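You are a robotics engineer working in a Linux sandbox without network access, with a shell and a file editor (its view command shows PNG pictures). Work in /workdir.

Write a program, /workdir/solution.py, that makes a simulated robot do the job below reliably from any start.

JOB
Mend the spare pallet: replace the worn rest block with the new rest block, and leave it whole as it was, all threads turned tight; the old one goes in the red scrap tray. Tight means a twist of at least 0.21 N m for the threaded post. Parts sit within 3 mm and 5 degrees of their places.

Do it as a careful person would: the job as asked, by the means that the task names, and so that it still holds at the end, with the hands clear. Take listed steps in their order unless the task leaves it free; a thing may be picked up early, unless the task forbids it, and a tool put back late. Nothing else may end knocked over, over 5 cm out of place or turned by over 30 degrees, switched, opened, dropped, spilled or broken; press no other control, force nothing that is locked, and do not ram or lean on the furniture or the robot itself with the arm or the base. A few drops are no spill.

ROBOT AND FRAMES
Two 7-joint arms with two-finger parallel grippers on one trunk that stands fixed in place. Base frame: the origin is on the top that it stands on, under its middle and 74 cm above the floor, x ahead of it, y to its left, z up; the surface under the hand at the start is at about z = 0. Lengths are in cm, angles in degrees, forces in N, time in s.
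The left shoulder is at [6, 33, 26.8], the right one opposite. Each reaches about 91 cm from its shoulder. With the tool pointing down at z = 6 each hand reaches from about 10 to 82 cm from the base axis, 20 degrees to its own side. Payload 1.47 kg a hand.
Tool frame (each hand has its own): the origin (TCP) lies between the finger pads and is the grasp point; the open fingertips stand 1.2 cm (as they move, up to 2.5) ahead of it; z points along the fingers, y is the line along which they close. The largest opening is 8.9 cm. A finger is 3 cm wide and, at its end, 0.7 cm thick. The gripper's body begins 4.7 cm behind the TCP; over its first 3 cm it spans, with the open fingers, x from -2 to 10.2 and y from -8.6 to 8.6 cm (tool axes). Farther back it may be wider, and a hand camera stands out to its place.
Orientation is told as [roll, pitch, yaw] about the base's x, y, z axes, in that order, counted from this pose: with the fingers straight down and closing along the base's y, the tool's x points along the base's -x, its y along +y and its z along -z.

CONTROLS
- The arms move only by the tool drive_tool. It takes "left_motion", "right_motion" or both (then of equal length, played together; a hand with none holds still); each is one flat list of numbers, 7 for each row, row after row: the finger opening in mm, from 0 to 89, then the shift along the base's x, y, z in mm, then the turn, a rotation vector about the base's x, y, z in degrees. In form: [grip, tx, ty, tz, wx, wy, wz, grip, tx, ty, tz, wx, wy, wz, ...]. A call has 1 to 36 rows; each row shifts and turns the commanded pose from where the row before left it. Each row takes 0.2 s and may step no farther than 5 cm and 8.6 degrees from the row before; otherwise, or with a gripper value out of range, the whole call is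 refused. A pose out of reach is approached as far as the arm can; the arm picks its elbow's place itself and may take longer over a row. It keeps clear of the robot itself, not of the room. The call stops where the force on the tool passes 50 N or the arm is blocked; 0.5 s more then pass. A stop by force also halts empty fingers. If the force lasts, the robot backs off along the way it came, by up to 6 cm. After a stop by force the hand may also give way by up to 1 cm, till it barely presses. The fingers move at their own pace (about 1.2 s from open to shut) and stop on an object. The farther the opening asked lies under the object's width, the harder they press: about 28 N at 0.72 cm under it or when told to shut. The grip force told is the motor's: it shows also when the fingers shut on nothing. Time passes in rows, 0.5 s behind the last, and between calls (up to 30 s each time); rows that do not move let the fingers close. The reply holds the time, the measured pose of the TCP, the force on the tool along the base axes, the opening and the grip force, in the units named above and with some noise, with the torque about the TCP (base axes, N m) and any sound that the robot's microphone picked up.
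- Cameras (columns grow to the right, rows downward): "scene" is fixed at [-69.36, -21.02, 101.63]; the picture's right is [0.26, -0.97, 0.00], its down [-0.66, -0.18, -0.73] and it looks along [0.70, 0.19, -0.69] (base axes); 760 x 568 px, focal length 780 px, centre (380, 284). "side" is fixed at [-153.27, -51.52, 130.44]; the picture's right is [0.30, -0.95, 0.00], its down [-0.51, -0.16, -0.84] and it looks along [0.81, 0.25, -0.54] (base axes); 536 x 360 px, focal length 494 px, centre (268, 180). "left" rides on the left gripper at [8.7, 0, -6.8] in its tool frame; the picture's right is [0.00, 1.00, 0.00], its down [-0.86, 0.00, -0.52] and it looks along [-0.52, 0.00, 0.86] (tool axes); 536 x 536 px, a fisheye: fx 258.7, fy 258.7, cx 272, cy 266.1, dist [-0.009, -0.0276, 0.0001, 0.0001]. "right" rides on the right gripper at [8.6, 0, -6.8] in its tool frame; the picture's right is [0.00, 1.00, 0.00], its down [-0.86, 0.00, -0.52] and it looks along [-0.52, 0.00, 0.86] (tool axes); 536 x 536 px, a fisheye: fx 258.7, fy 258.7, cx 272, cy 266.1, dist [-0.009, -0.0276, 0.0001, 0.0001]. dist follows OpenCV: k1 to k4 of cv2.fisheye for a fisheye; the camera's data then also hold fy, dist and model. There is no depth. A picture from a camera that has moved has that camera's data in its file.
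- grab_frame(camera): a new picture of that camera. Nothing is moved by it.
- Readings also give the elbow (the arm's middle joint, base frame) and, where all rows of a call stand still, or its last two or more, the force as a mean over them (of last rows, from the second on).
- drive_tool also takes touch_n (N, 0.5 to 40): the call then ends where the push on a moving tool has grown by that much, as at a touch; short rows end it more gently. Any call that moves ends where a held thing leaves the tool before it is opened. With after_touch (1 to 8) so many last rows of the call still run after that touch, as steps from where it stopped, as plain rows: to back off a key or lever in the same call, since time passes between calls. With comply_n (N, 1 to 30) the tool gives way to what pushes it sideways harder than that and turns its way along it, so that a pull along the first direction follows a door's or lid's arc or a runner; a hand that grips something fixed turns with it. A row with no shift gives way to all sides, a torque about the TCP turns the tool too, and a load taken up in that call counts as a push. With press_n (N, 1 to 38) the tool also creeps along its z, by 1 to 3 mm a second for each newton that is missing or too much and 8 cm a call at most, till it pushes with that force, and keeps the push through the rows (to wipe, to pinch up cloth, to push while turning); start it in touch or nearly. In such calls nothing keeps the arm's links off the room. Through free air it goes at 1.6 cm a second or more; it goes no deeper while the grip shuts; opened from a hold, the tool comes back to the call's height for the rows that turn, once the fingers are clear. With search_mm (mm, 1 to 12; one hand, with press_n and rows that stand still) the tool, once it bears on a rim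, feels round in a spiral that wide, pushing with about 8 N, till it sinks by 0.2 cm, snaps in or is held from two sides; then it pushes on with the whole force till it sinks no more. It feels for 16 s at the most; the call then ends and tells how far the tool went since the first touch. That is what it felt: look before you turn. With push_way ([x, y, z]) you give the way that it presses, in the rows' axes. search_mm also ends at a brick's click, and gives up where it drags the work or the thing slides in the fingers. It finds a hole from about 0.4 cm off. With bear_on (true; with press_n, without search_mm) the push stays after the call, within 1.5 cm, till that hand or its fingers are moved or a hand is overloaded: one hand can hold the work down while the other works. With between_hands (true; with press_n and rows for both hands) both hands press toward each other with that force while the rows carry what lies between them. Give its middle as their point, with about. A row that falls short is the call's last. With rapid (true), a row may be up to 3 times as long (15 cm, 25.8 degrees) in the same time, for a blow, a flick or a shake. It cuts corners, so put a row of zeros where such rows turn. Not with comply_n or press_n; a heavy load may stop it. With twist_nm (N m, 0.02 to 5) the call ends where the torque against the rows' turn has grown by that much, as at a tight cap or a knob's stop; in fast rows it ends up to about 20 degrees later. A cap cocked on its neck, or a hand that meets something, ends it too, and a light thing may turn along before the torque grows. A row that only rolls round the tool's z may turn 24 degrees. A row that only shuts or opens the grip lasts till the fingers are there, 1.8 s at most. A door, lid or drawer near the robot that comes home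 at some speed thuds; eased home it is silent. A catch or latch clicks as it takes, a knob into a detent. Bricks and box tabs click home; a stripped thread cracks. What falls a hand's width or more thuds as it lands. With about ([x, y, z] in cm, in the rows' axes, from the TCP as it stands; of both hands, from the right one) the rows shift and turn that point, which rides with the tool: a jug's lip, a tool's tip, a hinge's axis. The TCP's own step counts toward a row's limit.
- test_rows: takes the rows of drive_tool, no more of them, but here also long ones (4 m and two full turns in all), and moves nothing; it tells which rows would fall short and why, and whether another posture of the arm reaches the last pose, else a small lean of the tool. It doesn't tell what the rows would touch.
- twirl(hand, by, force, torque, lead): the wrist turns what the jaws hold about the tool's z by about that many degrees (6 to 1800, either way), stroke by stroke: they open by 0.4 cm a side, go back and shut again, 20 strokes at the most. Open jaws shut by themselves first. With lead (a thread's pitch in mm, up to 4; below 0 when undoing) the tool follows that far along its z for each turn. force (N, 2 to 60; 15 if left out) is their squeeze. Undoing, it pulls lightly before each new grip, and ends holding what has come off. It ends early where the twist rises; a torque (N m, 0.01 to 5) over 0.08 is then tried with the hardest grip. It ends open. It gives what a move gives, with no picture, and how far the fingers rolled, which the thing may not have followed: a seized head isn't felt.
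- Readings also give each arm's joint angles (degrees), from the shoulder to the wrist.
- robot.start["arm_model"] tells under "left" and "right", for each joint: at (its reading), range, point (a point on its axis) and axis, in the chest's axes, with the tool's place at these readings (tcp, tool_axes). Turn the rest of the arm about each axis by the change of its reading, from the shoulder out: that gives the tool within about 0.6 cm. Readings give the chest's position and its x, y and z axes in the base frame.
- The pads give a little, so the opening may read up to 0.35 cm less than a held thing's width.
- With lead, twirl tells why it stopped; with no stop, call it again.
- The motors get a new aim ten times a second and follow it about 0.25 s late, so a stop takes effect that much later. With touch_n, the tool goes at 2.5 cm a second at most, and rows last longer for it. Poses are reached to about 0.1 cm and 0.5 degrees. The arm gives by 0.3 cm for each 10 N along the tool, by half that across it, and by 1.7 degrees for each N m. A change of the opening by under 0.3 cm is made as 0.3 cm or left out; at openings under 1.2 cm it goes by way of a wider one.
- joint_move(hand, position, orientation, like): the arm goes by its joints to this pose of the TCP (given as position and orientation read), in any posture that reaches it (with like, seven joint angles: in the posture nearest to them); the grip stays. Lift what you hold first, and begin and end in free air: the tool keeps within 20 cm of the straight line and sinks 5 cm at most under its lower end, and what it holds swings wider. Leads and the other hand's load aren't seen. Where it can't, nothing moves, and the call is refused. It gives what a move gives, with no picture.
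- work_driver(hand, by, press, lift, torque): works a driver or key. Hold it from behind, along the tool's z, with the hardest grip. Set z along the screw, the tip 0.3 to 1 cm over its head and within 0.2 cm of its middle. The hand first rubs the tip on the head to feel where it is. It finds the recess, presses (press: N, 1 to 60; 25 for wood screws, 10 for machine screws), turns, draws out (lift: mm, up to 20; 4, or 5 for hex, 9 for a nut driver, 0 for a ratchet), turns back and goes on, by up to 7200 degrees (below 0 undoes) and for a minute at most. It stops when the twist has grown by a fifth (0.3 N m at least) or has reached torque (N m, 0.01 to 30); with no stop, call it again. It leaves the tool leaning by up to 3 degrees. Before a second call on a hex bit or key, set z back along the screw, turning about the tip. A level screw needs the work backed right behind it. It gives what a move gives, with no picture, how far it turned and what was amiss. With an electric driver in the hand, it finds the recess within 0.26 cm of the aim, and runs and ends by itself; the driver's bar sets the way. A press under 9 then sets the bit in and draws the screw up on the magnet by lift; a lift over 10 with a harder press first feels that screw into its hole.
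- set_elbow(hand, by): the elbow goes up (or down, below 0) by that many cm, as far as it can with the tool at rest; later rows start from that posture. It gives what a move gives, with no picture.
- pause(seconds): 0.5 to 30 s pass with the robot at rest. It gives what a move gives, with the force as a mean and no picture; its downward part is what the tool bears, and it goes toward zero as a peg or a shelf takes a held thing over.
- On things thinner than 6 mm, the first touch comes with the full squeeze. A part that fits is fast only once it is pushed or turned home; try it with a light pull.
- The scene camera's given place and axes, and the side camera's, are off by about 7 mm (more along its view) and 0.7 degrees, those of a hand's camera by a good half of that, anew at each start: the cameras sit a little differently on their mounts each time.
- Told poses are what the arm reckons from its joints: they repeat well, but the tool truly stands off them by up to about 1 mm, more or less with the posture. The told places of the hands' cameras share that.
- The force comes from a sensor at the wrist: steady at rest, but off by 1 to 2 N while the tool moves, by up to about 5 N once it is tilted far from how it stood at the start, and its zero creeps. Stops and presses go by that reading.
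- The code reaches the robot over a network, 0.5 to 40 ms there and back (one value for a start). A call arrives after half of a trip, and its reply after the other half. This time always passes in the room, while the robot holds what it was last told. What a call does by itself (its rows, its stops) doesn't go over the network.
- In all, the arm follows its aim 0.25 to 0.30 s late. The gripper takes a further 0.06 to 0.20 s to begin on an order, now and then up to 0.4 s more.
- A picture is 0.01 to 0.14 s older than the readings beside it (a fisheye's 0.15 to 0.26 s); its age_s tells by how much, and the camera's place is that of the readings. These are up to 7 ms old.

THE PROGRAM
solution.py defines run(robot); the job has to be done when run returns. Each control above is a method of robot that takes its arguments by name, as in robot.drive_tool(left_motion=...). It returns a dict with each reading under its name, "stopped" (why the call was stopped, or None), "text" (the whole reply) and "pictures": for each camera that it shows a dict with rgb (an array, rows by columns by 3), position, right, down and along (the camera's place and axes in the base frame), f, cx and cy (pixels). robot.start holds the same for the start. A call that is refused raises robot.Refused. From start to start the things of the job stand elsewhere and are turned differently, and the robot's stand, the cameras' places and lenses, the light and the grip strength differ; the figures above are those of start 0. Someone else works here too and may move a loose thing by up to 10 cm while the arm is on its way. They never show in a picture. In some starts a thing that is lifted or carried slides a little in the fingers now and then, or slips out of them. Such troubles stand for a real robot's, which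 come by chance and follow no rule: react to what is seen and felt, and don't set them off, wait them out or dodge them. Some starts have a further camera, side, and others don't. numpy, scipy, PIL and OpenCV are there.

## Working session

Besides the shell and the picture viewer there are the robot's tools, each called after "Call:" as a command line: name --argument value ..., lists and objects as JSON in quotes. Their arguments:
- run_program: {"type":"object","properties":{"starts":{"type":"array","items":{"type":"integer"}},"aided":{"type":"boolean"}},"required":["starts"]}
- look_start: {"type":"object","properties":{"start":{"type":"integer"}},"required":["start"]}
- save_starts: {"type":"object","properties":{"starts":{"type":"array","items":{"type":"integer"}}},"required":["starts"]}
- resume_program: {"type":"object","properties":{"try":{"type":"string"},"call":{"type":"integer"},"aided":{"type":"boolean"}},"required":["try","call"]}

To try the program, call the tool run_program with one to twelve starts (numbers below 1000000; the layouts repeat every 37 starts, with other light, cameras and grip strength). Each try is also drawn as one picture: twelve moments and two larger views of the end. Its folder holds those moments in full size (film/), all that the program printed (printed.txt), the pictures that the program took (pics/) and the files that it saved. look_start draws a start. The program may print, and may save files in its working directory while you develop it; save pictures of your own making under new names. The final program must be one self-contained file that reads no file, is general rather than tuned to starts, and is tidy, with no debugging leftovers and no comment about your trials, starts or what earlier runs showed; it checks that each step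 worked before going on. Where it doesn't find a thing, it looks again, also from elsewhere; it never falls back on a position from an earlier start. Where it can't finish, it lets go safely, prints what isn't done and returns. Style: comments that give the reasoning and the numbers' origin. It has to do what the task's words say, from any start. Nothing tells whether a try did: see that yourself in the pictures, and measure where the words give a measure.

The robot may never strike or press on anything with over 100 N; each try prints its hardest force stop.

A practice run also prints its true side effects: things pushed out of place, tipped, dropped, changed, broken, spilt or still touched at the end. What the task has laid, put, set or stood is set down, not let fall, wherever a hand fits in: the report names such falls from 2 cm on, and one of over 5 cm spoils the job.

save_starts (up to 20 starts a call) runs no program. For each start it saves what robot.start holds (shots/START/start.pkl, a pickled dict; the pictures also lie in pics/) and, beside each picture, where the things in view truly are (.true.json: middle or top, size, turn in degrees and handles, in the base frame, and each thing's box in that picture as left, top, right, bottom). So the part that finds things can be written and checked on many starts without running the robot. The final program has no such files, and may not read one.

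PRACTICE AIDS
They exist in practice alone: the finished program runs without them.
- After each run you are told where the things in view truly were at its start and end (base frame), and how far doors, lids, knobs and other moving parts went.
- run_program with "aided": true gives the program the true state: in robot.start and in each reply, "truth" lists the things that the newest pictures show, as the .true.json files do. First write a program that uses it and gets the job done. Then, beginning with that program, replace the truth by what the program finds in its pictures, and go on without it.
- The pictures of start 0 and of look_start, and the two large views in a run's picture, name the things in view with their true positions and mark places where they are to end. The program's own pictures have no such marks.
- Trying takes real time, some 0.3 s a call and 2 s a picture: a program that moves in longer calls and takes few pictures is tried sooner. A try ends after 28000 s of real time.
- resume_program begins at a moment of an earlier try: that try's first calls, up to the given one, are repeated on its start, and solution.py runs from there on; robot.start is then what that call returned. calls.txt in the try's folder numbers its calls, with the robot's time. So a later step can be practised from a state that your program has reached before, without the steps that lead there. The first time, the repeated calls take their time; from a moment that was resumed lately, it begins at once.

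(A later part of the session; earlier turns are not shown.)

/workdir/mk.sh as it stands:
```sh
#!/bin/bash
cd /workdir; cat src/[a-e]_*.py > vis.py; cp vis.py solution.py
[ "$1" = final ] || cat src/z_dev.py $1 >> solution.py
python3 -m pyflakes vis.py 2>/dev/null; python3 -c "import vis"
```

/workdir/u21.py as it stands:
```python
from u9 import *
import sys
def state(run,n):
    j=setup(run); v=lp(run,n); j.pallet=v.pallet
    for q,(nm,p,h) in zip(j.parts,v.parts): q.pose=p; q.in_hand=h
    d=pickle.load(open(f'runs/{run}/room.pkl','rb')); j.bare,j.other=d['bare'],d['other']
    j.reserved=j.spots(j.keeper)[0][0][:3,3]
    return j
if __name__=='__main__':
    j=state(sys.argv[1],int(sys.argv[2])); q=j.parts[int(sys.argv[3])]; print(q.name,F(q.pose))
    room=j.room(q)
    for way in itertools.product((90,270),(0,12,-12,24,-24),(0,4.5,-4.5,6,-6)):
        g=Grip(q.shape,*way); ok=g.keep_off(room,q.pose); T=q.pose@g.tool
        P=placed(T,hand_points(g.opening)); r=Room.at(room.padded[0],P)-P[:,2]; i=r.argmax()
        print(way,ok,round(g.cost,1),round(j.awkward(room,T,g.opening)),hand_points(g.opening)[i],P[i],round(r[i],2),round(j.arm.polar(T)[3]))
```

```bash
cd /workdir && sed -n 468,482p runs/044_start149/log.txt | cut -c1-200; python3 mkres.py 044_start149 321 5 "put the new block on"; sed -n '1270,1400p' runs/044_start141/log.txt | cut -c1-260
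```

```text
  #304 ELBOW t482.4 [21.42, 18.68, 9.85] [-0.2, 0.2, 162.6] q [57, -48, -18, 176, -18, 52, 38] e [-2.8, 49.4, 49.99] None t: 482.4 left_position: [21.42, 18.68, 9.85] left_orientation: [-0.2, 0.2, 162
drift [-0.01  0.02 -0.04] [ 0.07 -0.21 -0.32]
DROP put the new 0.5 [21.46 18.61  4.77]y162.7t0.1
  #305 t483.7 n2 [21.44, 18.67, 9.87] [-0.1, 0.2, 162.7] F [-0.01, -0.33, 0.65] T 0.03 w 3.39 24.8 q [57, -48, -19, 176, -18, 52, 38] e [-3, 49, 50] 
  #306 test_rows every row is in reach
  #307 t486.1 n11 [26.74, 29.37, 12.6] [0.2, 0.3, -135.4] F [0.1, 0.0, 0.2] T 0.01 w 2.43 0.1 q [26, -54, -19, 174, -18, 59, 68] e [-12, 44, 48] STOP row 10 (left hand): the held thing left the tool; 
TROUBLE it slipped out of the fingers
!! fit_on it slipped out of the fingers
> let_go
  #308 t486.9 n1 [26.75, 29.37, 12.6] [0.1, 0.4, -135.6] F [0.11, -0.06, 0.15] T 0.01 w 2.43 0.0 q [26, -53, -19, 174, -18, 59, 68] e [-12, 44, 48] 
  #309 t489.9 n12 touch_n=15 [26.78, 29.36, 18.58] [0.1, 0.4, -135.6] F [0.1, 0.1, 0.2] T 0.01 w 2.43 0.1 q [27, -58, -15, 166, -14, 72, 68] e [-13, 44, 47] 
  #310 test_rows every row is in reach
< let_go = None  
> recover <new block [26.85 29.36  7.52]y-135.4t0.4 LOST>
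  #311 test_rows every row is in reach
TROUBLE it slipped out of the fingers
!! fit_on it slipped out of the fingers
!! run_in it slipped out of the fingers
> let_go
  #893 t803.1 n1 [22.66, -25.66, 19.21] [-2.2, -0.5, -26.7] F [-0.32, -0.4, 0.28] T 0.0 w 5.04 0.1 q [43, -65, -14, 167, -14, 80, -114] e [-11, -50, 44] 
  #894 t806.2 n13 touch_n=15 [22.79, -25.36, 25.12] [-0.1, -0.4, -26.0] F [0.2, 0.5, 0.3] T -0.01 w 5.04 0.1 q [44, -65, -12, 157, -12, 88, -114] e [-11, -51, 44] 
  #895 test_rows every row is in reach
< let_go = None  
> recover <post [ 22.49 -25.99   7.56]y-86.3t2.0 LOST>
  #896 test_rows every row is in reach
  #897 t807.8 n5 [26.22, -24.23, 25.53] [0.0, 0.0, -46.4] F [0.4, 0.09, 0.26] T 0.0 w 5.04 0.1 q [39, -55, -11, 153, -9, 81, -100] e [-10, -47, 48] 
drift [ 0.06 -0.04 -0.06] [ 0.    0.   -0.01]
  #898 picture
  #899 test_rows every row is in reach
  #900 t811.6 n16 [26.21, -24.24, 25.51] [0.1, -0.4, -156.5] F [0.08, 0.11, -0.03] T 0.01 w 5.04 0.0 q [7, -55, 12, 153, 10, 82, -11] e [-15, -34, 48] 
drift [ 0.05 -0.05 -0.08] [-0.25  0.33 -0.11]
  #901 picture
  #902 test_rows every row is in reach
  #903 t815.5 n16 [26.23, -24.28, 25.57] [-0.1, 0.0, 93.5] F [0.11, 0.02, 0.25] T 0.0 w 5.04 0.1 q [-26, -67, 31, 152, 29, 91, 75] e [-15, -20, 42] 
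  #904 ELBOW t816.9 [26.25, -24.28, 25.55] [-0.1, 0.0, 93.5] q [13, -55, 7, 154, 6, 81, 103] e [-14.5, -37.2, 47.99] None t: 816.9 left_position: [28.97, 32.94, 35.98] left_orientation: [0.1, 0.1, 50.8] left_force: [-0.1, 
drift [ 0.09 -0.09 -0.04] [ 0.01 -0.1  -0.11]
  #905 picture
< fit_pallet = [ 26.98 -29.65   2.4 ]y-45.1t0.0  
< check_pallet = None pallet [ 27.02 -29.66   2.4 ]y-45.1t0.0 
< search = None  cpu1.1
  #906 test_rows every row is in reach
  #907 t819.6 n5 [26.15, -24.23, 33.95] [-0.1, 0.0, 93.5] F [-0.15, -0.39, 0.53] T -0.01 w 5.04 0.1 q [12, -52, 7, 138, 5, 93, 103] e [-13, -36, 49] 
drift [-0.01 -0.04 -0.05] [ 0.01 -0.1  -0.11]
  #908 picture
  #909 test_rows every row is in reach
  #910 t823.5 n16 [26.15, -24.21, 33.92] [-0.2, -0.3, -156.5] F [0.15, 0.05, 0.03] T 0.0 w 5.04 0.0 q [48, -53, -14, 138, -11, 94, 15] e [-7, -49, 48] 
drift [-0.01 -0.02 -0.08] [ 0.06  0.35 -0.11]
  #911 picture
  #912 test_rows every row is in reach
  #913 t827.4 n16 [26.2, -24.24, 33.93] [-0.1, -0.2, -46.1] F [0.1, -0.1, 0.1] T 0.0 w 5.04 0.1 q [86, -66, -29, 136, -27, 105, -69] e [7, -58, 43] 
  #914 ELBOW t828.7 [26.15, -24.19, 33.92] [-0.1, -0.2, -46.1] q [47, -53, -13, 138, -10, 94, -96] e [-7.0, -48.59, 48.6] None t: 828.7 left_position: [28.97, 32.94, 35.99] left_orientation: [0.1, 0.1, 50.8] left_force: [0.0, -
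drift [-0.01 -0.   -0.08] [-0.21 -0.07  0.29]
  #915 picture
< search = None  cpu1.9
  #916 test_rows every row is in reach
  #917 t833.1 n9 [24.02, -1.8, 31.89] [0.0, -0.1, -9.9] F [-0.03, 0.5, 0.17] T 0.0 w 5.04 0.1 q [66, -23, -5, 125, -2, 78, -108] e [4, -39, 56] 
drift [ 0.02  0.02 -0.11] [-0.02 -0.1   0.1 ]
  #918 picture
  #919 test_rows every row is in reach
  #920 t836.9 n16 [23.99, -1.89, 31.89] [0.0, -0.2, -119.9] F [0.08, 0.23, -0.05] T 0.0 w 5.04 0.0 q [46, -24, 12, 125, 5, 79, -5] e [0, -37, 56] 
drift [-0.01 -0.07 -0.11] [-0.17  0.1   0.1 ]
  #921 picture
  #922 test_rows every row is in reach
  #923 t840.8 n16 [24.01, -1.85, 31.92] [0.1, -0.3, 130.1] F [0.21, -0.06, 0.23] T 0.0 w 5.04 0.1 q [26, -27, 27, 124, 12, 80, 98] e [-3, -35, 55] 
drift [ 0.01 -0.03 -0.08] [0.17 0.27 0.1 ]
  #924 picture
< search = [ 10.91 -34.53   1.85]y-81.9t91.4  cpu1.8
< discover <post [  8.98 -20.97   1.51]y-81.9t88.6> = None  cpu4.1
> find_bore <post [  8.98 -20.97   1.51]y-81.9t88.6>
  #925 test_rows every row is in reach
  #926 t849.1 n27 [8.82, -19.49, 10.14] [-0.1, -0.6, -81.8] F [-0.04, 0.16, 0.3] T 0.0 w 5.04 0.1 q [126, -115, -58, 181, -58, 115, 29] e [26, -53, 17] 
  #927 ELBOW t850.0 [8.82, -19.49, 10.14] [-0.1, -0.6, -81.9] q [126, -115, -58, 181, -58, 115, 29] e [25.99, -52.62, 16.8] None t: 850.0 left_position: [28.97, 32.94, 35.98] left_orientation: [0.1, 0.1, 50.8] left_force: [-0.1, 
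drift [0.02 0.19 0.14] [-0.61  0.01 -0.01]
  #928 picture
< find_bore <post [ 10.91 -34.53   1.85]y98.1t91.4> = None  
TRUTH [  9.95 -27.75   1.68] new [27.0, -29.5, 5.7]y-45.0t0 keep[27.0, -29.6, 4.1]y-46.0t0 thre[9.9, -27.9, 1.5]y7.0t90 thre[57.0, -31.4, 6.9]y-61.0t0 worn[51.0, -48.6, 3.7]y-14.0t0
< recover <post [ 10.91 -34.53   1.85]y98.1t91.4> = None  cpu6.3
> run_in <post [ 10.91 -34.53   1.85]y98.1t91.4>
< choose <post [ 10.91 -34.53   1.85]y98.1t91.4> = None  
< choose <post [ 10.91 -34.53   1.85]y98.1t91.4> = None  
> drag <post [ 10.91 -34.53   1.85]y98.1t91.4>
  #929 t851.7 n1 [8.82, -19.49, 10.14] [-0.1, -0.6, -81.9] F [-0.08, 0.04, 0.35] T 0.0 w 1.64 0.0 q [126, -115, -58, 181, -58, 115, 29] e [26, -53, 17] 
  #930 test_rows right hand would fall short: row 9, 10, 11, 12 (row 9: the arm would meet the robot's body; short by 5.4 cm and 1.0 degrees; no clear posture reaches the last pose from here)
  #931 test_rows right hand would fall short: row 9, 10, 11, 12 (row 9: the arm would meet the robot's body; short by 5.2 cm and 1.0 degrees; no clear posture reaches the last pose from here)
  #932 test_rows right hand would fall short: row 13, 14, 15 (row 13: the arm would meet the robot's body; short by 0.7 cm and 2.0 degrees; no clear posture reaches the last pose from here)
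  #933 test_rows right hand would fall short: row 13, 14, 15 (row 13: the arm would meet the robot's body; short by 0.7 cm and 3.0 degrees; no clear posture reaches the last pose from here)
  #934 test_rows right hand would fall short: row 13, 14, 15 (row 13: the arm would meet the robot's body; short by 0.6 cm and 1.0 degrees; no clear posture reaches the last pose from here)
  #935 test_rows right hand would fall short: row 10, 11, 12 (row 10: the arm would meet the robot's body; short by 0.9 cm and 3.0 degrees; no clear posture reaches the last pose from here)
  #936 test_rows right hand would fall short: row 5, 6, 7, 8, 9, 10, 11, 12, 13, 14 (row 5: the arm would meet the robot's body; short by 10.9 cm and 3.0 degrees; no clear posture reaches the last pose from here)
  #937 test_rows right hand would fall short: row 11, 12, 13, 14 (row 11: the arm would meet the robot's body; short by 0.9 cm and 3.0 degrees; no clear posture reaches the last pose from here)
  #938 test_rows right hand would fall short: row 11, 12, 13, 14 (row 11: the arm would meet the robot's body; short by 0.9 cm and 2.0 degrees; no clear posture reaches the last pose from here)
  #939 test_rows right hand would fall short: row 11, 12, 13, 14 (row 11: the arm would meet the robot's body; short by 0.9 cm and 3.0 degrees; no clear posture reaches the last pose from here)
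  #940 test_rows right hand would fall short: row 12, 13, 14 (row 12: the arm would meet the robot's body; short by 1.2 cm and 7.0 degrees; no clear posture reaches the last pose from here)
  #941 test_rows right hand would fall short: row 3, 8, 9, 10, 11, 12 (row 3: the arm would meet the robot's body; short by 10.9 cm and 4.0 degrees; no clear posture reaches the last pose from here)
  #942 test_rows right hand would fall short: row 12, 13, 14, 15 (row 12: the arm would meet the robot's body; short by 13.0 cm and 6.0 degrees; no clear posture reaches the last pose from here)
  #943 test_rows right hand would fall short: row 13, 14, 15 (row 13: the arm would meet the robot's body; short by 1.8 cm and 3.0 degrees; no clear posture reaches the last pose from here)
  #944 test_rows right hand would fall short: row 10, 11, 12 (row 10: the arm would meet the robot's body; short by 1.0 cm and 2.0 degrees; no clear posture reaches the last pose from here)
  #945 test_rows right hand would fall short: row 10, 11, 12 (row 10: the arm would meet the robot's body; short by 1.0 cm and 1.0 degrees; no clear posture reaches the last pose from here)
  #946 test_rows right hand would fall short: row 13, 14, 15 (row 13: the arm would meet the robot's body; short by 0.7 cm and 1.0 degrees; no clear posture reaches the last pose from here)
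  #947 test_rows right hand would fall short: row 10, 11, 12 (row 10: the arm would meet the robot's body; short by 1.0 cm and 2.0 degrees; no clear posture reaches the last pose from here)
  #948 test_rows right hand would fall short: row 9, 10, 11, 12, 13 (row 9: the arm would meet the robot's body; short by 5.5 cm and 1.0 degrees; no clear posture reaches the last pose from here)
  #949 test_rows right hand would fall short: row 3, 4, 5, 6, 7, 8, 9, 10, 11, 12, 13, 14 (row 3: the arm would meet the robot's body; short by 11.0 cm and 2.0 degrees; no clear posture reaches the last pose from here)
  #950 test_rows right hand would fall short: row 11, 12, 13 (row 11: the arm would meet the robot's body; short by 1.5 cm and 5.0 degrees; no clear posture reaches the last pose from here)
  #951 test_rows right hand would fall short: row 9, 10, 11, 12, 13 (row 9: the arm would meet the robot's body; short by 5.6 cm and 2.0 degrees; no clear posture reaches the last pose from here)
  #952 test_rows right hand would fall short: row 10, 11, 12, 13, 14 (row 10: the arm would meet the robot's body; short by 4.3 cm and 4.0 degrees; no clear posture reaches the last pose from here)
  #953 test_rows right hand would fall short: row 11, 12, 13 (row 11: the arm would meet the robot's body; short by 1.5 cm and 3.0 degrees; no clear posture reaches the last pose from here)
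  #954 test_rows right hand would fall short: row 12, 13, 14, 15, 16, 17 (row 12: the arm would meet the robot's body; short by 0.3 cm and 4.0 degrees; no clear posture reaches the last pose from here)
  #955 test_rows right hand would fall short: row 15, 16, 17 (row 15: the arm would meet the robot's body; short by 0.4 cm and 4.0 degrees; no clear posture reaches the last pose from here)
  #956 test_rows right hand would fall short: row 13, 14, 15, 16, 17 (row 13: the arm would meet the robot's body; short by 0.9 cm and 11.0 degrees; no clear posture reaches the last pose from here)
  #957 test_rows right hand would fall short: row 16, 17 (row 16: the arm would meet the robot's body; short by 2.6 cm and 6.0 degrees; no clear posture reaches the last pose from here)
  #958 test_rows right hand would fall short: row 16, 17 (row 16: the arm would meet the robot's body; short by 2.8 cm and 8.0 degrees; no clear posture reaches the last pose from here)
  #959 test_rows right hand would fall short: row 13, 15, 16, 17 (row 13: the arm would meet the robot's body; short by 0.7 cm and 16.0 degrees; no clear posture reaches the last pose from here)
  #960 test_rows right hand would fall short: row 13, 14, 15, 16, 17 (row 13: the arm would meet the robot's body; short by 0.2 cm and 5.0 degrees; no clear posture reaches the last pose from here)
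  #961 test_rows right hand would fall short: row 4, 15, 16, 17 (row 4: the arm would meet the robot's body; short by 7.8 cm and 14.0 degrees; no clear posture reaches the last pose from here)
  #962 test_rows right hand would fall short: row 12, 13, 14, 15, 16, 17 (row 12: the arm would meet the robot's body; short by 0.2 cm and 4.0 degrees; no clear posture reaches the last pose from here)
  #963 test_rows right hand would fall short: row 15, 16, 17 (row 15: the arm would meet the robot's body; short by 1.2 cm and 5.0 degrees; no clear posture reaches the last pose from here)
  #964 test_rows right hand would fall short: row 14, 16, 17 (row 14: the arm would meet the robot's body; short by 2.2 cm and 8.0 degrees; no clear posture reaches the last pose from here)
  #965 test_rows right hand would fall short: row 4, 10, 11, 12, 13, 14, 15, 16, 17 (row 4: the arm would meet the robot's body; short by 8.2 cm and 8.0 degrees; no clear posture reaches the last pose from here)
  #966 test_rows right hand would fall short: row 15, 16, 17 (row 15: the arm would meet the robot's body; short by 0.4 cm and 4.0 degrees; no clear posture reaches the last pose from here)
  #967 test_rows right hand would fall short: row 13, 15, 16, 17 (row 13: the arm would meet the robot's body; short by 0.7 cm and 9.0 degrees; no clear posture reaches the last pose from here)
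  #968 test_rows right hand would fall short: row 16, 17 (row 16: the arm would meet the robot's body; short by 2.8 cm and 4.0 degrees; no clear posture reaches the last pose from here)
  #969 test_rows right hand would fall short: row 16, 17 (row 16: the arm would meet the robot's body; short by 2.8 cm and 6.0 degrees; no clear posture reaches the last pose from here)
  #970 test_rows right hand would fall short: row 15, 16, 17 (row 15: the arm would meet the robot's body; short by 0.7 cm and 8.0 degrees; no clear posture reaches the last pose from here)
  #971 test_rows right hand would fall short: row 12, 13, 14, 15, 16, 17 (row 12: the arm would meet the robot's body; short by 0.6 cm and 12.0 degrees; no clear posture reaches the last pose from here)
  #972 test_rows right hand would fall short: row 11, 12, 13, 14, 15, 16, 17 (row 11: the arm would meet the robot's body; short by 0.6 cm and 14.0 degrees; no clear posture reaches the last pose from here)
  #973 test_rows right hand would fall short: row 4, 5, 6, 7, 8, 9, 10, 11, 12, 13, 14, 15, 16, 17 (row 4: the arm would meet the robot's body; short by 10.1 cm and 17.0 degrees; no clear posture reaches the last pose from here)
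  #974 test_rows right hand would fall short: row 14, 16, 17 (row 14: the arm would meet the robot's body; short by 0.6 cm and 2.0 degrees; no clear posture reaches the last pose from here)
  #975 test_rows right hand would fall short: row 9, 11, 12, 13, 14, 15, 16, 17 (row 9: the arm would meet the robot's body; short by 0.2 cm and 4.0 degrees; no clear posture reaches the last pose from here)
  #976 test_rows right hand would fall short: row 3, 4, 14, 16, 17 (row 3: the arm would meet the robot's body; short by 2.0 cm and 7.0 degrees; no clear posture reaches the last pose from here)
  #977 test_rows right hand would fall short: row 4, 5, 6, 7, 8, 9, 10, 11, 12, 13, 14, 15, 16, 17 (row 4: the arm would meet the robot's body; short by 11.0 cm and 10.0 degrees; no clear posture reaches the last pose from here)
  #978 test_rows right hand would fall short: row 13, 14, 15 (row 13: the arm would meet the robot's body; short by 1.1 cm and 3.0 degrees; no clear posture reaches the last pose from here)
  #979 test_rows right hand would fall short: row 13, 14, 15 (row 13: the arm would meet the robot's body; short by 1.1 cm and 2.0 degrees; no clear posture reaches the last pose from here)
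  #980 test_rows right hand would fall short: row 10, 11, 12 (row 10: the arm would meet the robot's body; short by 2.0 cm and 3.0 degrees; no clear posture reaches the last pose from here)
  #981 test_rows right hand would fall short: row 13, 14, 15 (row 13: the arm would meet the robot's body; short by 1.1 cm and 0.0 degrees; no clear posture reaches the last pose from here)
  #982 test_rows right hand would fall short: row 10, 11, 12 (row 10: the arm would meet the robot's body; short by 2.0 cm and 0.0 degrees; no clear posture reaches the last pose from here)
  #983 test_rows right hand would fall short: row 10, 11, 12 (row 10: the arm would meet the robot's body; short by 2.0 cm and 3.0 degrees; no clear posture reaches the last pose from here)
  #984 test_rows right hand would fall short: row 12, 13, 14 (row 12: the arm would meet the robot's body; short by 1.1 cm and 8.0 degrees; no clear posture reaches the last pose from here)
  #985 test_rows right hand would fall short: row 11, 12, 13 (row 11: the arm would meet the robot's body; short by 1.1 cm and 3.0 degrees; no clear posture reaches the last pose from here)
  #986 test_rows right hand would fall short: row 11, 12, 13 (row 11: the arm would meet the robot's body; short by 1.0 cm and 0.0 degrees; no clear posture reaches the last pose from here)
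  #987 test_rows right hand would fall short: row 10, 11, 12, 13, 14 (row 10: the arm would meet the robot's body; short by 0.6 cm and 2.0 degrees; no clear posture reaches the last pose from here)
  #988 test_rows right hand would fall short: row 8, 9, 10, 11, 12 (row 8: the arm would meet the robot's body; short by 0.7 cm and 0.0 degrees; no clear posture reaches the last pose from here)
  #989 test_rows right hand would fall short: row 9, 10, 11, 12, 13 (row 9: the arm would meet the robot's body; short by 0.7 cm and 1.0 degrees; no clear posture reaches the last pose from here)
  #990 test_rows right hand would fall short: row 13, 16, 17 (row 13: the arm would meet the robot's body; short by 0.4 cm and 5.0 degrees; no clear posture reaches the last pose from here)
  #991 test_rows right hand would fall short: row 16, 17 (row 16: the arm would meet the robot's body; short by 3.3 cm and 0.0 degrees; no clear posture reaches the last pose from here)
  #992 test_rows right hand would fall short: row 13, 16, 17 (row 13: the arm would meet the robot's body; short by 0.5 cm and 6.0 degrees; no clear posture reaches the last pose from here)
  #993 test_rows right hand would fall short: row 16, 17 (row 16: the arm would meet the robot's body; short by 3.5 cm and 5.0 degrees; no clear posture reaches the last pose from here)
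```

Call:
resume_program --try "044_start149" --call 310 --aided true

```text
start 149: the program ran to its end; ended at 987 s after 366 calls; force stops 0; side effects: none; picture: runs/045_start149/film.png
truly, at the start (base frame, cm): new rest block middle [10.3, 16.8, 3.3], turned 101.0 degrees; keeper plate middle [27.0, 29.6, 4.1], turned -135.0 degrees; threaded post middle [31.3, 33.8, 11.5], turned -135.0 degrees; threaded post middle [22.8, 25.3, 11.5], turned -135.0 degrees; worn rest block middle [27.0, 29.6, 5.7], turned -135.0 degrees; red scrap tray top [18.4, -3.4, 0.4], turned -115.0 degrees; post stand middle [42.4, 43.8, 1.5], turned -138.0 degrees; spare pallet middle [30.7, 25.8, 3.0], turned -135.0 degrees
truly, at the end (base frame, cm): new rest block middle [26.9, 29.6, 5.7], turned -135.0 degrees; keeper plate middle [26.9, 29.6, 4.1], turned -135.0 degrees; threaded post middle [31.2, 33.8, 11.4], turned -121.0 degrees; threaded post middle [22.7, 25.4, 11.4], turned -144.0 degrees; worn rest block middle [18.3, -3.5, 3.7], turned 155.0 degrees; red scrap tray top [18.4, -3.4, 0.4], turned -115.0 degrees; spare pallet middle [30.7, 25.9, 3.0], turned -135.0 degrees; post stand middle [42.4, 43.8, 1.5], turned -138.0 degrees; leaflet middle [56.9, 7.4, 13.3], turned -137.0 degrees; scrap tray middle [18.4, -3.4, 2.5], turned -115.0 degrees
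Trouble to put the new block on: the hand could not get round it.
The pallet is mended.
```

```bash
cd /workdir && ./mk.sh && for r in 146 147; do echo == $r; grep -n -B7 -A3 -E "STOP.*(force on|50 N|passed)" runs/044_start$r/log.txt | grep -v test_rows | cut -c1-250 | head -50; done
```

```text
== 146
158-> set_down <post [ 24.05 -16.43   4.81]y-71.1t104.6 hand [-4.51  0.04  3.31]y0.7t104.9> [22.06  2.41  0.  ]y120.0t0.0
160-  #107 t184.5 n18 [23.03, 0.63, 6.88] [0.2, 75.2, -59.8] F [0.05, -0.31, -0.4] T -0.01 w 2.9 25.3 q [38, 21, -11, 147, 86, 80, -168] e [19, -24, 52] 
161-drift [-0.02 -0.    0.17] [ 0.17  0.01 -0.18]
162-  #108 picture
163-< sight_load <post [ 24.05 -16.43   4.81]y-71.1t104.6 hand [-4.59  0.    3.33]y0.7t105.0> = view  
164-  #109 t185.7 n1 [23.02, 0.63, 6.89] [0.2, 75.1, -59.9] F [0.3, -0.4, -0.8] T -0.02 w 2.9 25.7 q [38, 21, -11, 147, 86, 80, -168] e [19, -24, 52] 
165:  #110 t187.9 n11 touch_n=3 [22.99, 0.66, 5.21] [0.3, 75.2, -59.8] F [0.3, -0.5, 0.8] T -0.01 w 2.9 25.2 q [40, 25, -12, 146, 87, 81, -171] e [20, -23, 51] STOP row 8 (right hand): the force on the tool changed by as much as was asked; the 
166-> release <post [ 24.05 -16.43   4.81]y-71.1t104.6 hand [-4.59  0.    3.33]y0.7t105.0> 0.00
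167-  #111 t189.1 n1 [22.98, 0.66, 5.2] [0.3, 75.2, -59.8] F [0.33, -0.53, 0.56] T -0.02 w 4.36 0.0 q [40, 25, -12, 146, 87, 81, -171] e [20, -23, 51] 
168-  #112 t191.5 n9 [27.21, -6.74, 7.64] [0.8, 75.3, -58.8] F [0.21, -0.48, 0.5] T -0.02 w 4.36 0.0 q [31, 22, -20, 144, 72, 87, -168] e [20, -26, 52]  the right forearm leant on something, up to 14 N
--
235-  #163 t288.0 n36 [54.96, -28.56, 13.47] [-0.6, 0.2, -178.1] F [0.1, 0.0, -1.0] T 0.0 w 2.9 25.4 q [18, 11, -14, 120, 4, 49, 0] e [16, -31, 55] 
236-  #164 t289.2 n3 [55.0, -28.52, 13.34] [-0.6, 0.2, 174.2] F [0.09, 0.0, -0.79] T 0.01 w 2.9 25.1 q [19, 11, -14, 120, 4, 49, 8] e [16, -31, 55] 
237-drift [0.02 0.02 0.14] [ 0.2  -0.02  0.63]
238-  #165 picture
239-< sight_load <post [ 31.24 -33.85   6.93]y-45.1t0.0 hand [-0.15  0.07 12.04]y173.6t179.6> = view  
240-  #166 t290.3 n1 [55.16, -28.68, 13.71] [-0.6, 0.2, 173.7] F [0.0, 0.1, -0.9] T 0.01 w 2.9 25.2 q [18, 11, -14, 120, 4, 49, 8] e [16, -31, 55] 
241:  #167 t292.6 n11 touch_n=3 [55.22, -28.68, 11.99] [-0.6, 0.3, 173.7] F [0.3, -0.1, 0.4] T 0.01 w 2.9 24.8 q [18, 13, -14, 121, 5, 47, 8] e [17, -31, 54] STOP row 9 (right hand): the force on the tool changed by as much as was asked; the 
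242-> release <post [ 31.24 -33.85   6.93]y-45.1t0.0 hand [-0.15  0.07 12.04]y173.6t179.6> 0.00
243-  #168 t293.8 n1 [55.18, -28.58, 11.99] [-0.6, 0.3, 173.7] F [0.17, -0.17, 0.43] T 0.0 w 4.36 0.1 q [18, 12, -14, 121, 5, 47, 8] e [17, -31, 54] 
244-  #169 t296.0 n8 [55.09, -28.69, 21.04] [-0.6, 0.3, 173.7] F [-0.13, 0.01, 0.34] T 0.0 w 4.36 0.0 q [18, 5, -14, 114, 2, 61, 10] e [14, -32, 56] 
--
270-> set_down <keeper plate [ 27.03 -29.62   3.6 ]y-45.1t0.0 hand [0.06 0.06 2.14]y0.3t179.7> [ 20.06 -53.59   0.  ]y-45.0t0.0
272-  #183 t317.0 n23 [20.02, -53.45, 3.54] [0.1, -0.6, 135.6] F [0.31, -0.3, -1.55] T 0.0 w 5.41 27.0 q [-26, -20, -38, 172, -28, 28, 8] e [-1, -33, 56] 
273-drift [-0.05  0.05 -0.1 ] [0.21 0.21 0.3 ]
274-  #184 picture
275-< sight_load <keeper plate [ 27.03 -29.62   3.6 ]y-45.1t0.0 hand [-0.02  0.03  2.12]y0.1t179.7> = view  
276-  #185 t318.0 n1 [20.06, -53.53, 3.54] [0.1, -0.6, 135.1] F [0.2, 0.0, -1.3] T 0.0 w 5.41 27.8 q [-26, -20, -38, 172, -28, 27, 8] e [-1, -33, 56] 
277:  #186 t320.0 n11 touch_n=3 [20.06, -53.56, 2.25] [0.0, -0.6, 135.1] F [-0.5, 0.0, 0.9] T -0.01 w 5.41 27.1 q [-24, -15, -39, 172, -26, 23, 7] e [1, -34, 56] STOP row 7 (right hand): the force on the tool changed by as much as was asked; the 
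278-> release <keeper plate [ 27.03 -29.62   3.6 ]y-45.1t0.0 hand [-0.02  0.03  2.12]y0.1t179.7> 0.00
279-  #187 t321.2 n1 [20.06, -53.56, 2.25] [0.0, -0.6, 135.1] F [-0.05, -0.08, 0.49] T 0.0 w 6.77 0.2 q [-24, -15, -39, 172, -26, 23, 7] e [1, -34, 56] 
280-  #188 t323.4 n8 [20.13, -53.56, 11.28] [0.0, -0.5, 135.1] F [-0.06, 0.15, 0.38] T 0.0 w 6.77 0.0 q [-28, -40, -31, 168, -25, 51, 8] e [-9, -28, 52] 
--
352-  #228 t372.4 n3 [36.15, -32.67, 11.56] [-0.2, 0.0, -142.5] F [0.0, 0.0, -1.8] T 0.0 w 5.61 27.9 q [13, -23, -13, 159, -7, 44, -31] e [0, -36, 56] 
354-  #230 t376.2 n16 [50.15, -44.1, 11.94] [0.0, 0.2, -138.9] F [0.16, 0.03, -1.62] T 0.0 w 5.61 28.3 q [6, 6, -20, 129, 3, 45, -58] e [14, -34, 55] 
355-drift [ 0.    0.08 -0.06] [ 0.06 -0.22  0.28]
356-  #231 picture
357-< confirm <scrap tray [ 50.11 -44.15   0.  ]y159.6t0.0> = 0.07  
358-  #232 t377.9 n5 [50.09, -44.21, 6.96] [0.0, 0.2, -138.9] F [0.2, -0.1, -1.5] T 0.0 w 5.61 27.9 q [5, 12, -19, 131, 7, 37, -60] e [17, -34, 54] 
359:  #233 t380.0 n11 touch_n=3 [50.06, -44.11, 5.5] [-0.1, 0.2, -138.9] F [0.3, -0.1, -1.5] T 0.0 w 5.61 27.8 q [4, 14, -18, 132, 8, 35, -61] e [18, -34, 54] STOP row 7 (right hand): the force on the tool changed by as much as was asked; the 
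360-> release <worn block [ 36.22 -32.67   2.4 ]y-54.2t0.0 hand [0.03 0.01 5.1 ]y91.7t179.9> 0.40
361-  #234 t381.1 n1 [50.07, -44.11, 5.51] [-0.1, 0.2, -138.9] F [0.31, -0.1, -0.02] T 0.0 w 6.77 0.1 q [4, 14, -18, 132, 8, 35, -61] e [18, -34, 54] 
362-  #235 t383.5 n9 [50.04, -44.14, 14.51] [-0.1, 0.2, -138.9] F [0.14, -0.1, 0.25] T -0.01 w 6.77 0.0 q [5, 3, -20, 128, 2, 49, -57] e [13, -34, 56] 
--
438-drift [ 0.04 -0.01 -0.08] [-0.07  0.21 -0.04]
439-  #278 picture
440-< sight_load <new block [ 29.48 -43.95   0.  ]y123.6t0.0 hand [0.02 0.03 5.52]y-180.0t179.8> = view  
441-< fit_pallet = [ 27.02 -29.56   2.4 ]y-45.1t0.0  
442-< check_pallet = None pallet [ 27.06 -29.59   2.4 ]y-45.1t0.0 
443-  #279 t440.7 n1 [27.09, -29.53, 10.16] [0.5, 0.0, 135.2] F [0.1, -0.3, -1.7] T 0.0 w 3.4 25.8 q [-3, -47, 16, 175, 14, 51, 44] e [-12, -31, 51] 
== 147
108-  #79 t129.7 n7 [42.5, 42.94, 15.07] [1.1, 0.3, -108.7] F [0.64, 4.96, 24.89] T 0.02 w 2.92 23.8 q [-36, -13, 20, 144, 6, 48, 51] e [6, 31, 56] 
109-TROUBLE the arm fell short
110-!! set_down the arm fell short
111-> let_go
112-  #80 t131.7 n7 touch_n=12 [41.87, 42.49, 15.37] [-0.2, 0.0, -109.0] F [0.02, 0.02, -0.12] T 0.0 w 2.92 24.5 q [-35, -14, 20, 144, 6, 50, 51] e [5, 30, 56] 
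113-TROUBLE the arm fell short
114:  #81 t132.8 n36 touch_n=3 [41.86, 42.52, 15.08] [-0.3, -0.1, -109.0] F [-0.1, 0.1, -0.1] T 0.0 w 2.92 23.5 q [-35, -13, 20, 144, 6, 49, 52] e [5, 30, 56] STOP row 3 (left hand): the force on the tool changed by as much as was asked; the c
115-  #82 t133.9 n1 [41.86, 42.52, 15.08] [-0.3, -0.1, -109.0] F [0.15, -0.12, -0.1] T 0.02 w 4.32 0.0 q [-35, -13, 20, 144, 6, 49, 52] e [5, 30, 56] 
116-  #83 t137.1 n13 touch_n=15 [41.84, 42.52, 21.07] [-0.1, 0.0, -109.0] F [0.0, -0.1, -0.4] T 0.01 w 4.32 0.1 q [-35, -19, 18, 138, 7, 60, 51] e [3, 29, 56] 
--
160-> set_down <post [42.92 38.1   1.42]y-84.9t89.5 hand [-8.02  0.03  6.35]y179.5t119.9> [42.05 44.61  0.  ]y-90.0t0.0
162-  #109 t170.9 n14 [41.89, 43.09, 11.55] [1.9, 60.1, -89.1] F [0.2, -0.16, -1.13] T 0.03 w 2.92 24.3 q [0, 7, 15, 143, -65, 72, 150] e [15, 32, 55] 
163-drift [-0.03 -0.02 -0.07] [ 0.03 -0.44 -0.49]
164-  #110 picture
165-< sight_load <post [42.92 38.1   1.42]y-84.9t89.5 hand [-8.02  0.03  6.35]y179.5t119.9> = view  
166-  #111 t171.9 n1 [41.87, 43.11, 11.56] [1.8, 60.1, -89.1] F [0.22, -0.47, -1.26] T 0.02 w 2.92 24.0 q [0, 7, 15, 143, -65, 72, 150] e [15, 32, 55] 
167:  #112 t173.8 n11 touch_n=3 [41.91, 43.06, 10.38] [1.0, 60.4, -89.8] F [0.0, -0.4, 0.3] T 0.02 w 2.92 23.2 q [0, 10, 15, 142, -66, 72, 152] e [16, 32, 55] STOP row 6 (left hand): the force on the tool changed by as much as was asked; the c
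168-> release <post [42.92 38.1   1.42]y-84.9t89.5 hand [-8.02  0.03  6.35]y179.5t119.9> 0.00
169-  #113 t175.0 n1 [41.9, 43.06, 10.37] [1.0, 60.3, -89.8] F [0.23, -0.34, 0.04] T 0.03 w 4.36 0.0 q [0, 10, 15, 142, -66, 72, 152] e [16, 32, 55] 
170-  #114 t177.3 n9 [41.74, 35.3, 14.75] [1.0, 60.4, -89.8] F [0.2, -0.36, -0.02] T 0.04 w 4.36 0.1 q [7, 7, 21, 137, -54, 82, 149] e [14, 30, 55] 
--
305-  #207 ELBOW t320.1 [22.75, 18.26, 18.23] [0.2, 0.1, -90.7] q [26, -54, 14, 164, 12, 69, 119] e [-13.1, 40.81, 48.3] None t: 320.1 left_position: [22.75, 18.26, 18.23] left_orientation: [0.2, 0.1, -90.7] left_force: [0.2, 
307-  #209 t326.7 n30 [42.83, 9.69, 13.33] [0.0, -0.1, -165.5] F [0.24, -0.29, -1.35] T 0.02 w 2.92 25.1 q [14, 1, 19, 132, 0, 47, 47] e [11, 30, 56] 
308-drift [-0.02  0.04  0.13] [0.05 0.22 0.65]
309-  #210 picture
310-< sight_load <post [22.85 18.44  6.71]y-134.5t0.0 hand [ 0.04 -0.12 11.66]y-136.2t179.9> = view  
311-  #211 t327.9 n1 [42.93, 9.47, 13.3] [0.0, -0.1, -165.5] F [0.2, 0.0, -1.2] T 0.01 w 2.92 25.5 q [14, 2, 19, 132, -1, 47, 48] e [11, 30, 56] 
312:  #212 t330.0 n11 touch_n=3 [42.95, 9.49, 11.64] [0.0, -0.1, -165.5] F [0.8, -0.2, 0.2] T 0.01 w 2.92 25.6 q [14, 4, 19, 133, -2, 44, 48] e [12, 30, 56] STOP row 8 (left hand): the force on the tool changed by as much as was asked; the c
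313-> release <post [22.85 18.44  6.71]y-134.5t0.0 hand [ 0.04 -0.12 11.66]y-136.2t179.9> 0.00
314-  #213 t331.2 n1 [42.95, 9.49, 11.63] [0.0, -0.1, -165.5] F [0.53, -0.28, 0.03] T 0.01 w 4.36 0.0 q [14, 4, 19, 133, -2, 44, 48] e [12, 30, 56] 
315-  #214 t333.6 n9 [42.96, 9.49, 20.67] [0.0, -0.1, -165.5] F [0.14, -0.18, -0.21] T 0.0 w 4.36 0.1 q [14, -5, 18, 126, 2, 59, 46] e [8, 31, 56] 
--
341-> set_down <keeper plate [27.05 22.61  3.6 ]y-134.6t0.0 hand [-0.04 -0.03  2.18]y179.9t179.9> [28.05 42.61  0.  ]y-135.0t0.0
343-  #228 t353.7 n19 [28.15, 42.52, 3.67] [0.1, 0.2, -135.3] F [0.29, 0.02, -1.78] T 0.01 w 5.4 27.7 q [-18, -20, -7, 175, -6, 25, 25] e [1, 32, 56] 
344-drift [ 0.06 -0.09 -0.01] [ 0.07 -0.07 -0.25]
345-  #229 picture
346-< sight_load <keeper plate [27.05 22.61  3.6 ]y-134.6t0.0 hand [-0.02 -0.08  2.15]y179.8t179.9> = view  
347-  #230 t354.7 n1 [28.15, 42.52, 3.62] [0.1, 0.2, -135.3] F [0.3, -0.3, -1.7] T 0.01 w 5.4 27.9 q [-18, -20, -7, 175, -6, 25, 25] e [1, 32, 56] 
348:  #231 t356.7 n11 touch_n=3 [28.19, 42.53, 2.25] [0.1, 0.2, -135.2] F [0.1, 0.0, -0.6] T 0.0 w 5.4 27.5 q [-18, -15, -7, 175, -5, 20, 25] e [3, 33, 56] STOP row 8 (left hand): the force on the tool changed by as much as was asked; the c
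349-> release <keeper plate [27.05 22.61  3.6 ]y-134.6t0.0 hand [-0.02 -0.08  2.15]y179.8t179.9> 0.00
350-  #232 t358.7 n1 [28.09, 42.6, 2.22] [0.1, 0.2, -135.2] F [0.29, -0.37, -0.15] T 0.01 w 6.76 0.1 q [-18, -15, -7, 175, -5, 20, 25] e [3, 33, 56] 
351-  #233 t361.1 n9 [28.09, 42.55, 11.22] [0.1, 0.2, -135.2] F [-0.06, -0.26, -0.14] T 0.01 w 6.76 0.0 q [-18, -39, -6, 171, -5, 48, 25] e [-8, 29, 53] 
--
377-  #247 ELBOW t375.5 [26.95, 22.66, 11.63] [-0.1, 0.1, -134.7] q [11, -43, 18, 171, 15, 52, 60] e [-10.4, 34.58, 51.62] None t: 375.5 left_position: [26.95, 22.66, 11.63] left_orientation: [-0.1, 0.1, -134.7] left_force: [0.3
379-  #249 t382.6 n32 [13.77, -9.99, 12.0] [0.0, 0.2, 127.9] F [0.17, -0.15, -2.04] T 0.0 w 3.4 27.8 q [28, 4, 52, 133, -5, 44, 31] e [9, 27, 56] 
380-drift [-0.01  0.07 -0.01] [ 0.12 -0.16 -0.01]
381-  #250 picture
382-< confirm <scrap tray [13.75 -9.54  0.  ]y38.4t0.0> = 0.56  
383-  #251 t384.3 n5 [13.62, -9.49, 6.93] [0.0, 0.1, 127.9] F [0.3, -0.1, -2.1] T 0.01 w 3.4 27.6 q [32, 12, 48, 136, -16, 36, 39] e [12, 25, 55] 
384:  #252 t386.4 n11 touch_n=3 [13.61, -9.46, 5.49] [0.1, 0.2, 127.9] F [0.4, -0.3, -2.2] T 0.0 w 3.4 27.9 q [33, 15, 46, 136, -19, 34, 42] e [13, 24, 54] STOP row 8 (left hand): the force on the tool changed by as much as was asked; the c
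```

```bash
cd /workdir && for r in 142 145 147; do echo == $r; grep -n -B6 -A1 -m1 -E "TROUBLE the arm fell short" runs/044_start$r/log.txt | cut -c1-280; done
```

```text
== 142
329-  #220 test_rows every row is in reach
330-  #221 t341.2 n26 [16.76, 7.01, 13.56] [0.8, -34.1, 164.4] F [-0.28, 0.73, 8.31] T 0.11 w 5.56 0.0 q [63, -7, -12, 142, 20, 74, 26] e [8, 32, 56] 
331-drift [0. 0. 0.] [0. 0. 0.]
332-  #222 picture
333-< confirm <new block [10.39  8.82  0.  ]y-15.3t0.0> = 0.07  
334-  #223 t342.1 n1 [16.23, 6.8, 12.75] [1.3, -30.6, 164.8] F [0.6, 3.8, 30.9] T 0.38 w 5.56 0.0 q [64, -9, -10, 145, 20, 69, 28] e [7, 33, 57] 
335:TROUBLE the arm fell short
336-!! take the arm fell short
== 145
456-  #304 t520.8 n22 [21.23, 16.52, 19.17] [0.3, 0.0, -179.5] F [0.49, -0.04, -0.27] T -0.01 w 3.36 0.5 q [35, -53, 11, 163, 10, 70, 38] e [-11, 44, 48] 
457-drift [-0.03  0.06  0.14] [-0.35  0.07  0.12]
458-DROP screw post 0.65 [21.25 16.43  7.39]y150.4t0.2
459-  #305 t522.2 n2 [21.23, 16.52, 19.17] [0.3, -0.1, -179.5] F [0.45, 0.05, -0.13] T -0.01 w 2.96 25.7 q [35, -53, 11, 163, 10, 70, 38] e [-11, 44, 48] 
460-  #306 test_rows every row is in reach
461-  #307 t526.1 n16 [23.68, 18.62, 20.47] [0.8, -0.5, -88.8] F [-0.18, -0.16, 17.9] T -0.01 w 2.91 24.6 q [8, -58, 26, 160, 23, 75, 108] e [-17, 34, 46] 
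462:TROUBLE the arm fell short
463-!! fit_on the arm fell short
== 147
103-  #76 t126.3 n19 [42.56, 39.13, 15.64] [-0.1, -0.1, -86.7] F [0.28, -0.1, -0.05] T 0.02 w 3.36 0.2 q [-36, -15, 26, 143, 8, 50, 77] e [5, 29, 56] 
104-drift [-0.01  0.01  0.24] [-0.17  0.12  0.08]
105-DROP take post 0.76 [42.72 39.24  3.94]y-157.5t0.2
106-  #77 t127.7 n2 [42.56, 39.13, 15.65] [-0.2, -0.1, -86.6] F [0.2, -0.26, 0.11] T 0.01 w 2.88 24.1 q [-36, -15, 26, 143, 8, 50, 77] e [5, 29, 56] 
107-  #78 test_rows every row is in reach
108-  #79 t129.7 n7 [42.5, 42.94, 15.07] [1.1, 0.3, -108.7] F [0.64, 4.96, 24.89] T 0.02 w 2.92 23.8 q [-36, -13, 20, 144, 6, 48, 51] e [6, 31, 56] 
109:TROUBLE the arm fell short
110-!! set_down the arm fell short
```

```bash
cd /workdir && sed -n 318,372p runs/044_start142/log.txt | grep -v test_rows | cut -c1-240; grep -n "< release" runs/044_start142/log.txt | cut -c1-120 | head; for r in 146 147; do grep -n -E "STOP" runs/044_start$r/log.txt | grep -v -E "as much as was asked|twist|left the tool" | cut -c1-300; done
```

```text
  #216 picture
< fit_pallet = [23.35 26.13  2.4 ]y-135.1t0.0  
< check_pallet = None pallet [23.28 26.08  2.4 ]y-135.1t0.0 
< search = [10.33  8.84  0.12]y-15.2t0.0  cpu2.5
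TRUTH [10.33  8.84  3.3 ] new [10.5, 8.7, 3.3]y165.0t0 keep[53.4, 34.9, 0.5]y-105.0t0 thre[46.5, 47.9, 6.9]y-30.0t0 thre[28.4, 1.9, 6.9]y-120.0t0 worn[15.4, -6.4, 3.7]y122.0t0
< recover <new block [10.33  8.84  0.  ]y-15.2t0.0> = None  cpu3.0
< choose <new block [10.33  8.84  0.  ]y-15.2t0.0> = (<grip w3.4 [ 1.2  -0.    6.04] lean36 c4.1> [23.28 26.08  2.4 ]y44.9t0.0)  
> take <new block [10.33  8.84  0.  ]y-15.2t0.0> <grip w3.4 [ 1.2  -0.    6.04] lean36 c4.1>
  #219 t335.4 n1 [12.07, 10.37, 23.94] [0.0, 0.0, -5.2] F [0.41, -0.1, -0.06] T 0.01 w 5.56 0.0 q [88, -51, -10, 154, -8, 76, -102] e [6, 53, 49] 
  #221 t341.2 n26 [16.76, 7.01, 13.56] [0.8, -34.1, 164.4] F [-0.28, 0.73, 8.31] T 0.11 w 5.56 0.0 q [63, -7, -12, 142, 20, 74, 26] e [8, 32, 56] 
drift [0. 0. 0.] [0. 0. 0.]
  #222 picture
< confirm <new block [10.39  8.82  0.  ]y-15.3t0.0> = 0.07  
  #223 t342.1 n1 [16.23, 6.8, 12.75] [1.3, -30.6, 164.8] F [0.6, 3.8, 30.9] T 0.38 w 5.56 0.0 q [64, -9, -10, 145, 20, 69, 28] e [7, 33, 57] 
TROUBLE the arm fell short
!! take the arm fell short
> let_go
  #224 t342.8 n1 [16.23, 6.8, 12.7] [1.3, -30.4, 164.9] F [1.02, 3.35, 31.55] T 0.4 w 5.56 0.0 q [64, -10, -10, 145, 19, 69, 28] e [7, 33, 57] 
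  #225 t345.9 n13 touch_n=15 [18.37, 6.93, 16.59] [-0.8, -37.8, 165.0] F [0.7, 0.3, -0.4] T 0.05 w 5.56 0.0 q [61, -4, -12, 134, 19, 83, 26] e [8, 31, 56] 
TROUBLE the arm fell short
< let_go = None  
< choose <new block [10.39  8.82  0.  ]y-15.3t0.0> = (<grip w3.4 [ 0.44 -0.    5.62] lean24 c2.2> [23.28 26.08  2.4 ]y44.9t0.0)  
> take <new block [10.39  8.82  0.  ]y-15.3t0.0> <grip w3.4 [ 0.44 -0.    5.62] lean24 c2.2>
  #228 t346.9 n1 [18.34, 6.93, 16.56] [-0.8, -37.9, 165.0] F [0.73, 0.24, -0.35] T 0.05 w 5.56 0.1 q [61, -4, -12, 134, 19, 83, 26] e [8, 31, 56] 
  #230 t348.5 n5 [14.29, 7.76, 13.86] [0.1, -24.3, 164.8] F [0.7, -0.3, -0.47] T 0.02 w 5.56 0.0 q [67, -19, -8, 151, 16, 66, 36] e [5, 38, 56] 
drift [-0.06  0.03  0.02] [-0.01  0.31  0.1 ]
  #231 picture
< confirm <new block [10.37  8.81  0.  ]y-15.2t0.0> = 0.02  
  #232 t349.4 n1 [13.49, 7.89, 11.99] [0.0, -24.3, 164.7] F [0.5, -0.1, -0.3] T 0.0 w 5.56 0.1 q [68, -18, -8, 154, 17, 62, 35] e [5, 37, 56] 
  #233 t353.3 n17 touch_n=5 [10.84, 8.65, 5.6] [0.1, -24.3, 164.8] F [0.93, 0.26, -0.14] T 0.04 w 5.56 0.2 q [70, -10, -5, 160, 24, 48, 32] e [6, 33, 57] 
  #234 picture
< confirm <new block [10.4   8.79  0.  ]y-15.5t0.0> = 0.04  
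  #235 t355.1 n3 [10.84, 8.66, 5.6] [0.0, -24.3, 164.8] F [0.88, 0.47, 0.08] T 0.03 w 3.4 24.9 q [70, -10, -5, 160, 24, 48, 32] e [6, 33, 57] 
  #236 t356.5 n4 touch_n=12 [10.86, 8.7, 7.06] [0.0, -24.3, 164.8] F [0.9, 0.5, -2.1] T 0.04 w 3.4 24.9 q [70, -13, -5, 160, 22, 52, 33] e [6, 35, 56] 
< take <new block [10.4   8.79  0.  ]y-15.5t0.0 hand [ 1.89 -0.01  5.29]y0.3t155.7> = None  
> fit_on <new block [10.4   8.79  0.  ]y-15.5t0.0 hand [ 1.89 -0.01  5.29]y0.3t155.7> [23.28 26.08  2.4 ]y44.9t0.0
  #238 t360.9 n19 [23.59, 26.42, 13.07] [0.4, -24.5, -135.3] F [0.82, 0.28, -2.11] T -0.04 w 3.4 24.7 q [26, -43, -27, 167, 2, 68, 52] e [-8, 42, 51] 
drift [-0.02  0.03 -0.03] [-0.4  -0.12 -0.31]
  #239 picture
< sight_load <new block [10.4   8.79  0.  ]y-15.5t0.0 hand [ 1.95 -0.09  5.24]y0.3t155.7> = view  
< fit_pallet = None  
< check_pallet = None pallet [23.28 26.08  2.4 ]y-135.1t0.0 
  #240 t362.2 n2 [23.61, 26.32, 10.25] [0.4, -24.5, -135.3] F [0.9, 0.0, -2.0] T -0.03 w 3.4 24.7 q [26, -38, -29, 170, 2, 61, 49] e [-6, 42, 53] 
  #241 t363.4 n3 [23.57, 26.28, 9.49] [0.4, -24.5, -135.3] F [0.9, 0.2, -2.0] T -0.02 w 3.4 25.6 q [27, -37, -29, 170, 2, 59, 48] e [-5, 41, 53] 
  #242 t364.9 n5 [23.61, 26.32, 9.42] [-0.3, -24.1, -134.5] F [0.9, 0.0, -1.9] T -0.04 w 3.4 25.4 q [26, -36, -28, 170, 2, 59, 49] e [-5, 41, 53] 
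  #243 t366.5 n5 [23.63, 26.25, 9.46] [-0.1, -24.6, -134.6] F [0.9, 0.3, -1.9] T -0.01 w 3.4 25.0 q [28, -36, -30, 170, 2, 59, 50] e [-5, 42, 53] 
  #244 t368.4 n7 touch_n=5 [23.67, 26.31, 7.99] [-0.1, -24.5, -134.6] F [1.4, 0.6, -2.2] T -0.02 w 3.4 25.4 q [28, -33, -31, 171, 2, 55, 48] e [-4, 41, 54] STOP row 7 (left hand): the force on the tool changed by as much as was asked; the c
< fit_on <new block [10.4   8.79  0.  ]y-15.5t0.0 hand [ 1.95 -0.09  5.24]y0.3t155.7> = None  
117:< release <post [46.26 48.08  0.  ]y-149.6t0.0> = None  
199:< release <post [28.36  2.1   0.  ]y120.1t0.0> = None  
236:< release <keeper plate [53.24 35.07  0.  ]y-104.9t0.0> = None  
272:< release <worn block [15.41 -6.39  0.4 ]y122.1t0.0> = None  
378:< release <new block [23.32 26.11  2.4 ]y45.2t0.0> = None  
416:< release <keeper plate [23.28 26.06  3.6 ]y-135.2t0.0> = None  
447:  #283 t464.9 n3 press_n=8 search_mm=4 push_way=[0, 0, -1] [27.08, -29.56, 8.58] [0.5, 0.3, 136.3] F [-1.54, -0.44, 6.68] T -0.19 w 3.43 25.8 q [-2, -43, 16, 177, 15, 46, 43] e [-10, -31, 52] STOP row 3 (right hand): it sank and bears again, or is held from two sides; the com the right tool went
703:  #427 t682.8 n16 touch_n=4 [25.69, -40.21, 2.75] [0.0, -0.5, 138.2] F [-0.6, 0.3, 2.9] T 0.05 w 1.52 0.0 q [-29, -25, 15, 180, 15, 25, 12] e [0, -28, 56] STOP row 12 (right hand): the force on the tool passed its limit at 50 N (the readin
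489:  #310 t481.8 n16 touch_n=4 [29.35, 36.35, 2.75] [0.0, 0.2, -133.9] F [-0.2, -0.2, 3.9] T 0.04 w 1.56 0.2 q [-34, -20, 35, 175, 29, 24, 20] e [3, 27, 56] STOP row 12 (left hand): the force on the tool passed its limit at 50 N (the reading
727:  #461 t718.7 n3 press_n=8 search_mm=4 push_way=[0, 0, -1] [22.76, 18.17, 16.86] [0.2, 0.4, -91.4] F [-0.79, 0.33, 5.87] T 0.01 w 2.96 24.8 q [33, -52, 9, 166, 7, 65, 124] e [-11, 43, 49] STOP row 3 (left hand): it sank and bears again, or is held from two sides; the comm the left tool went sinc
```

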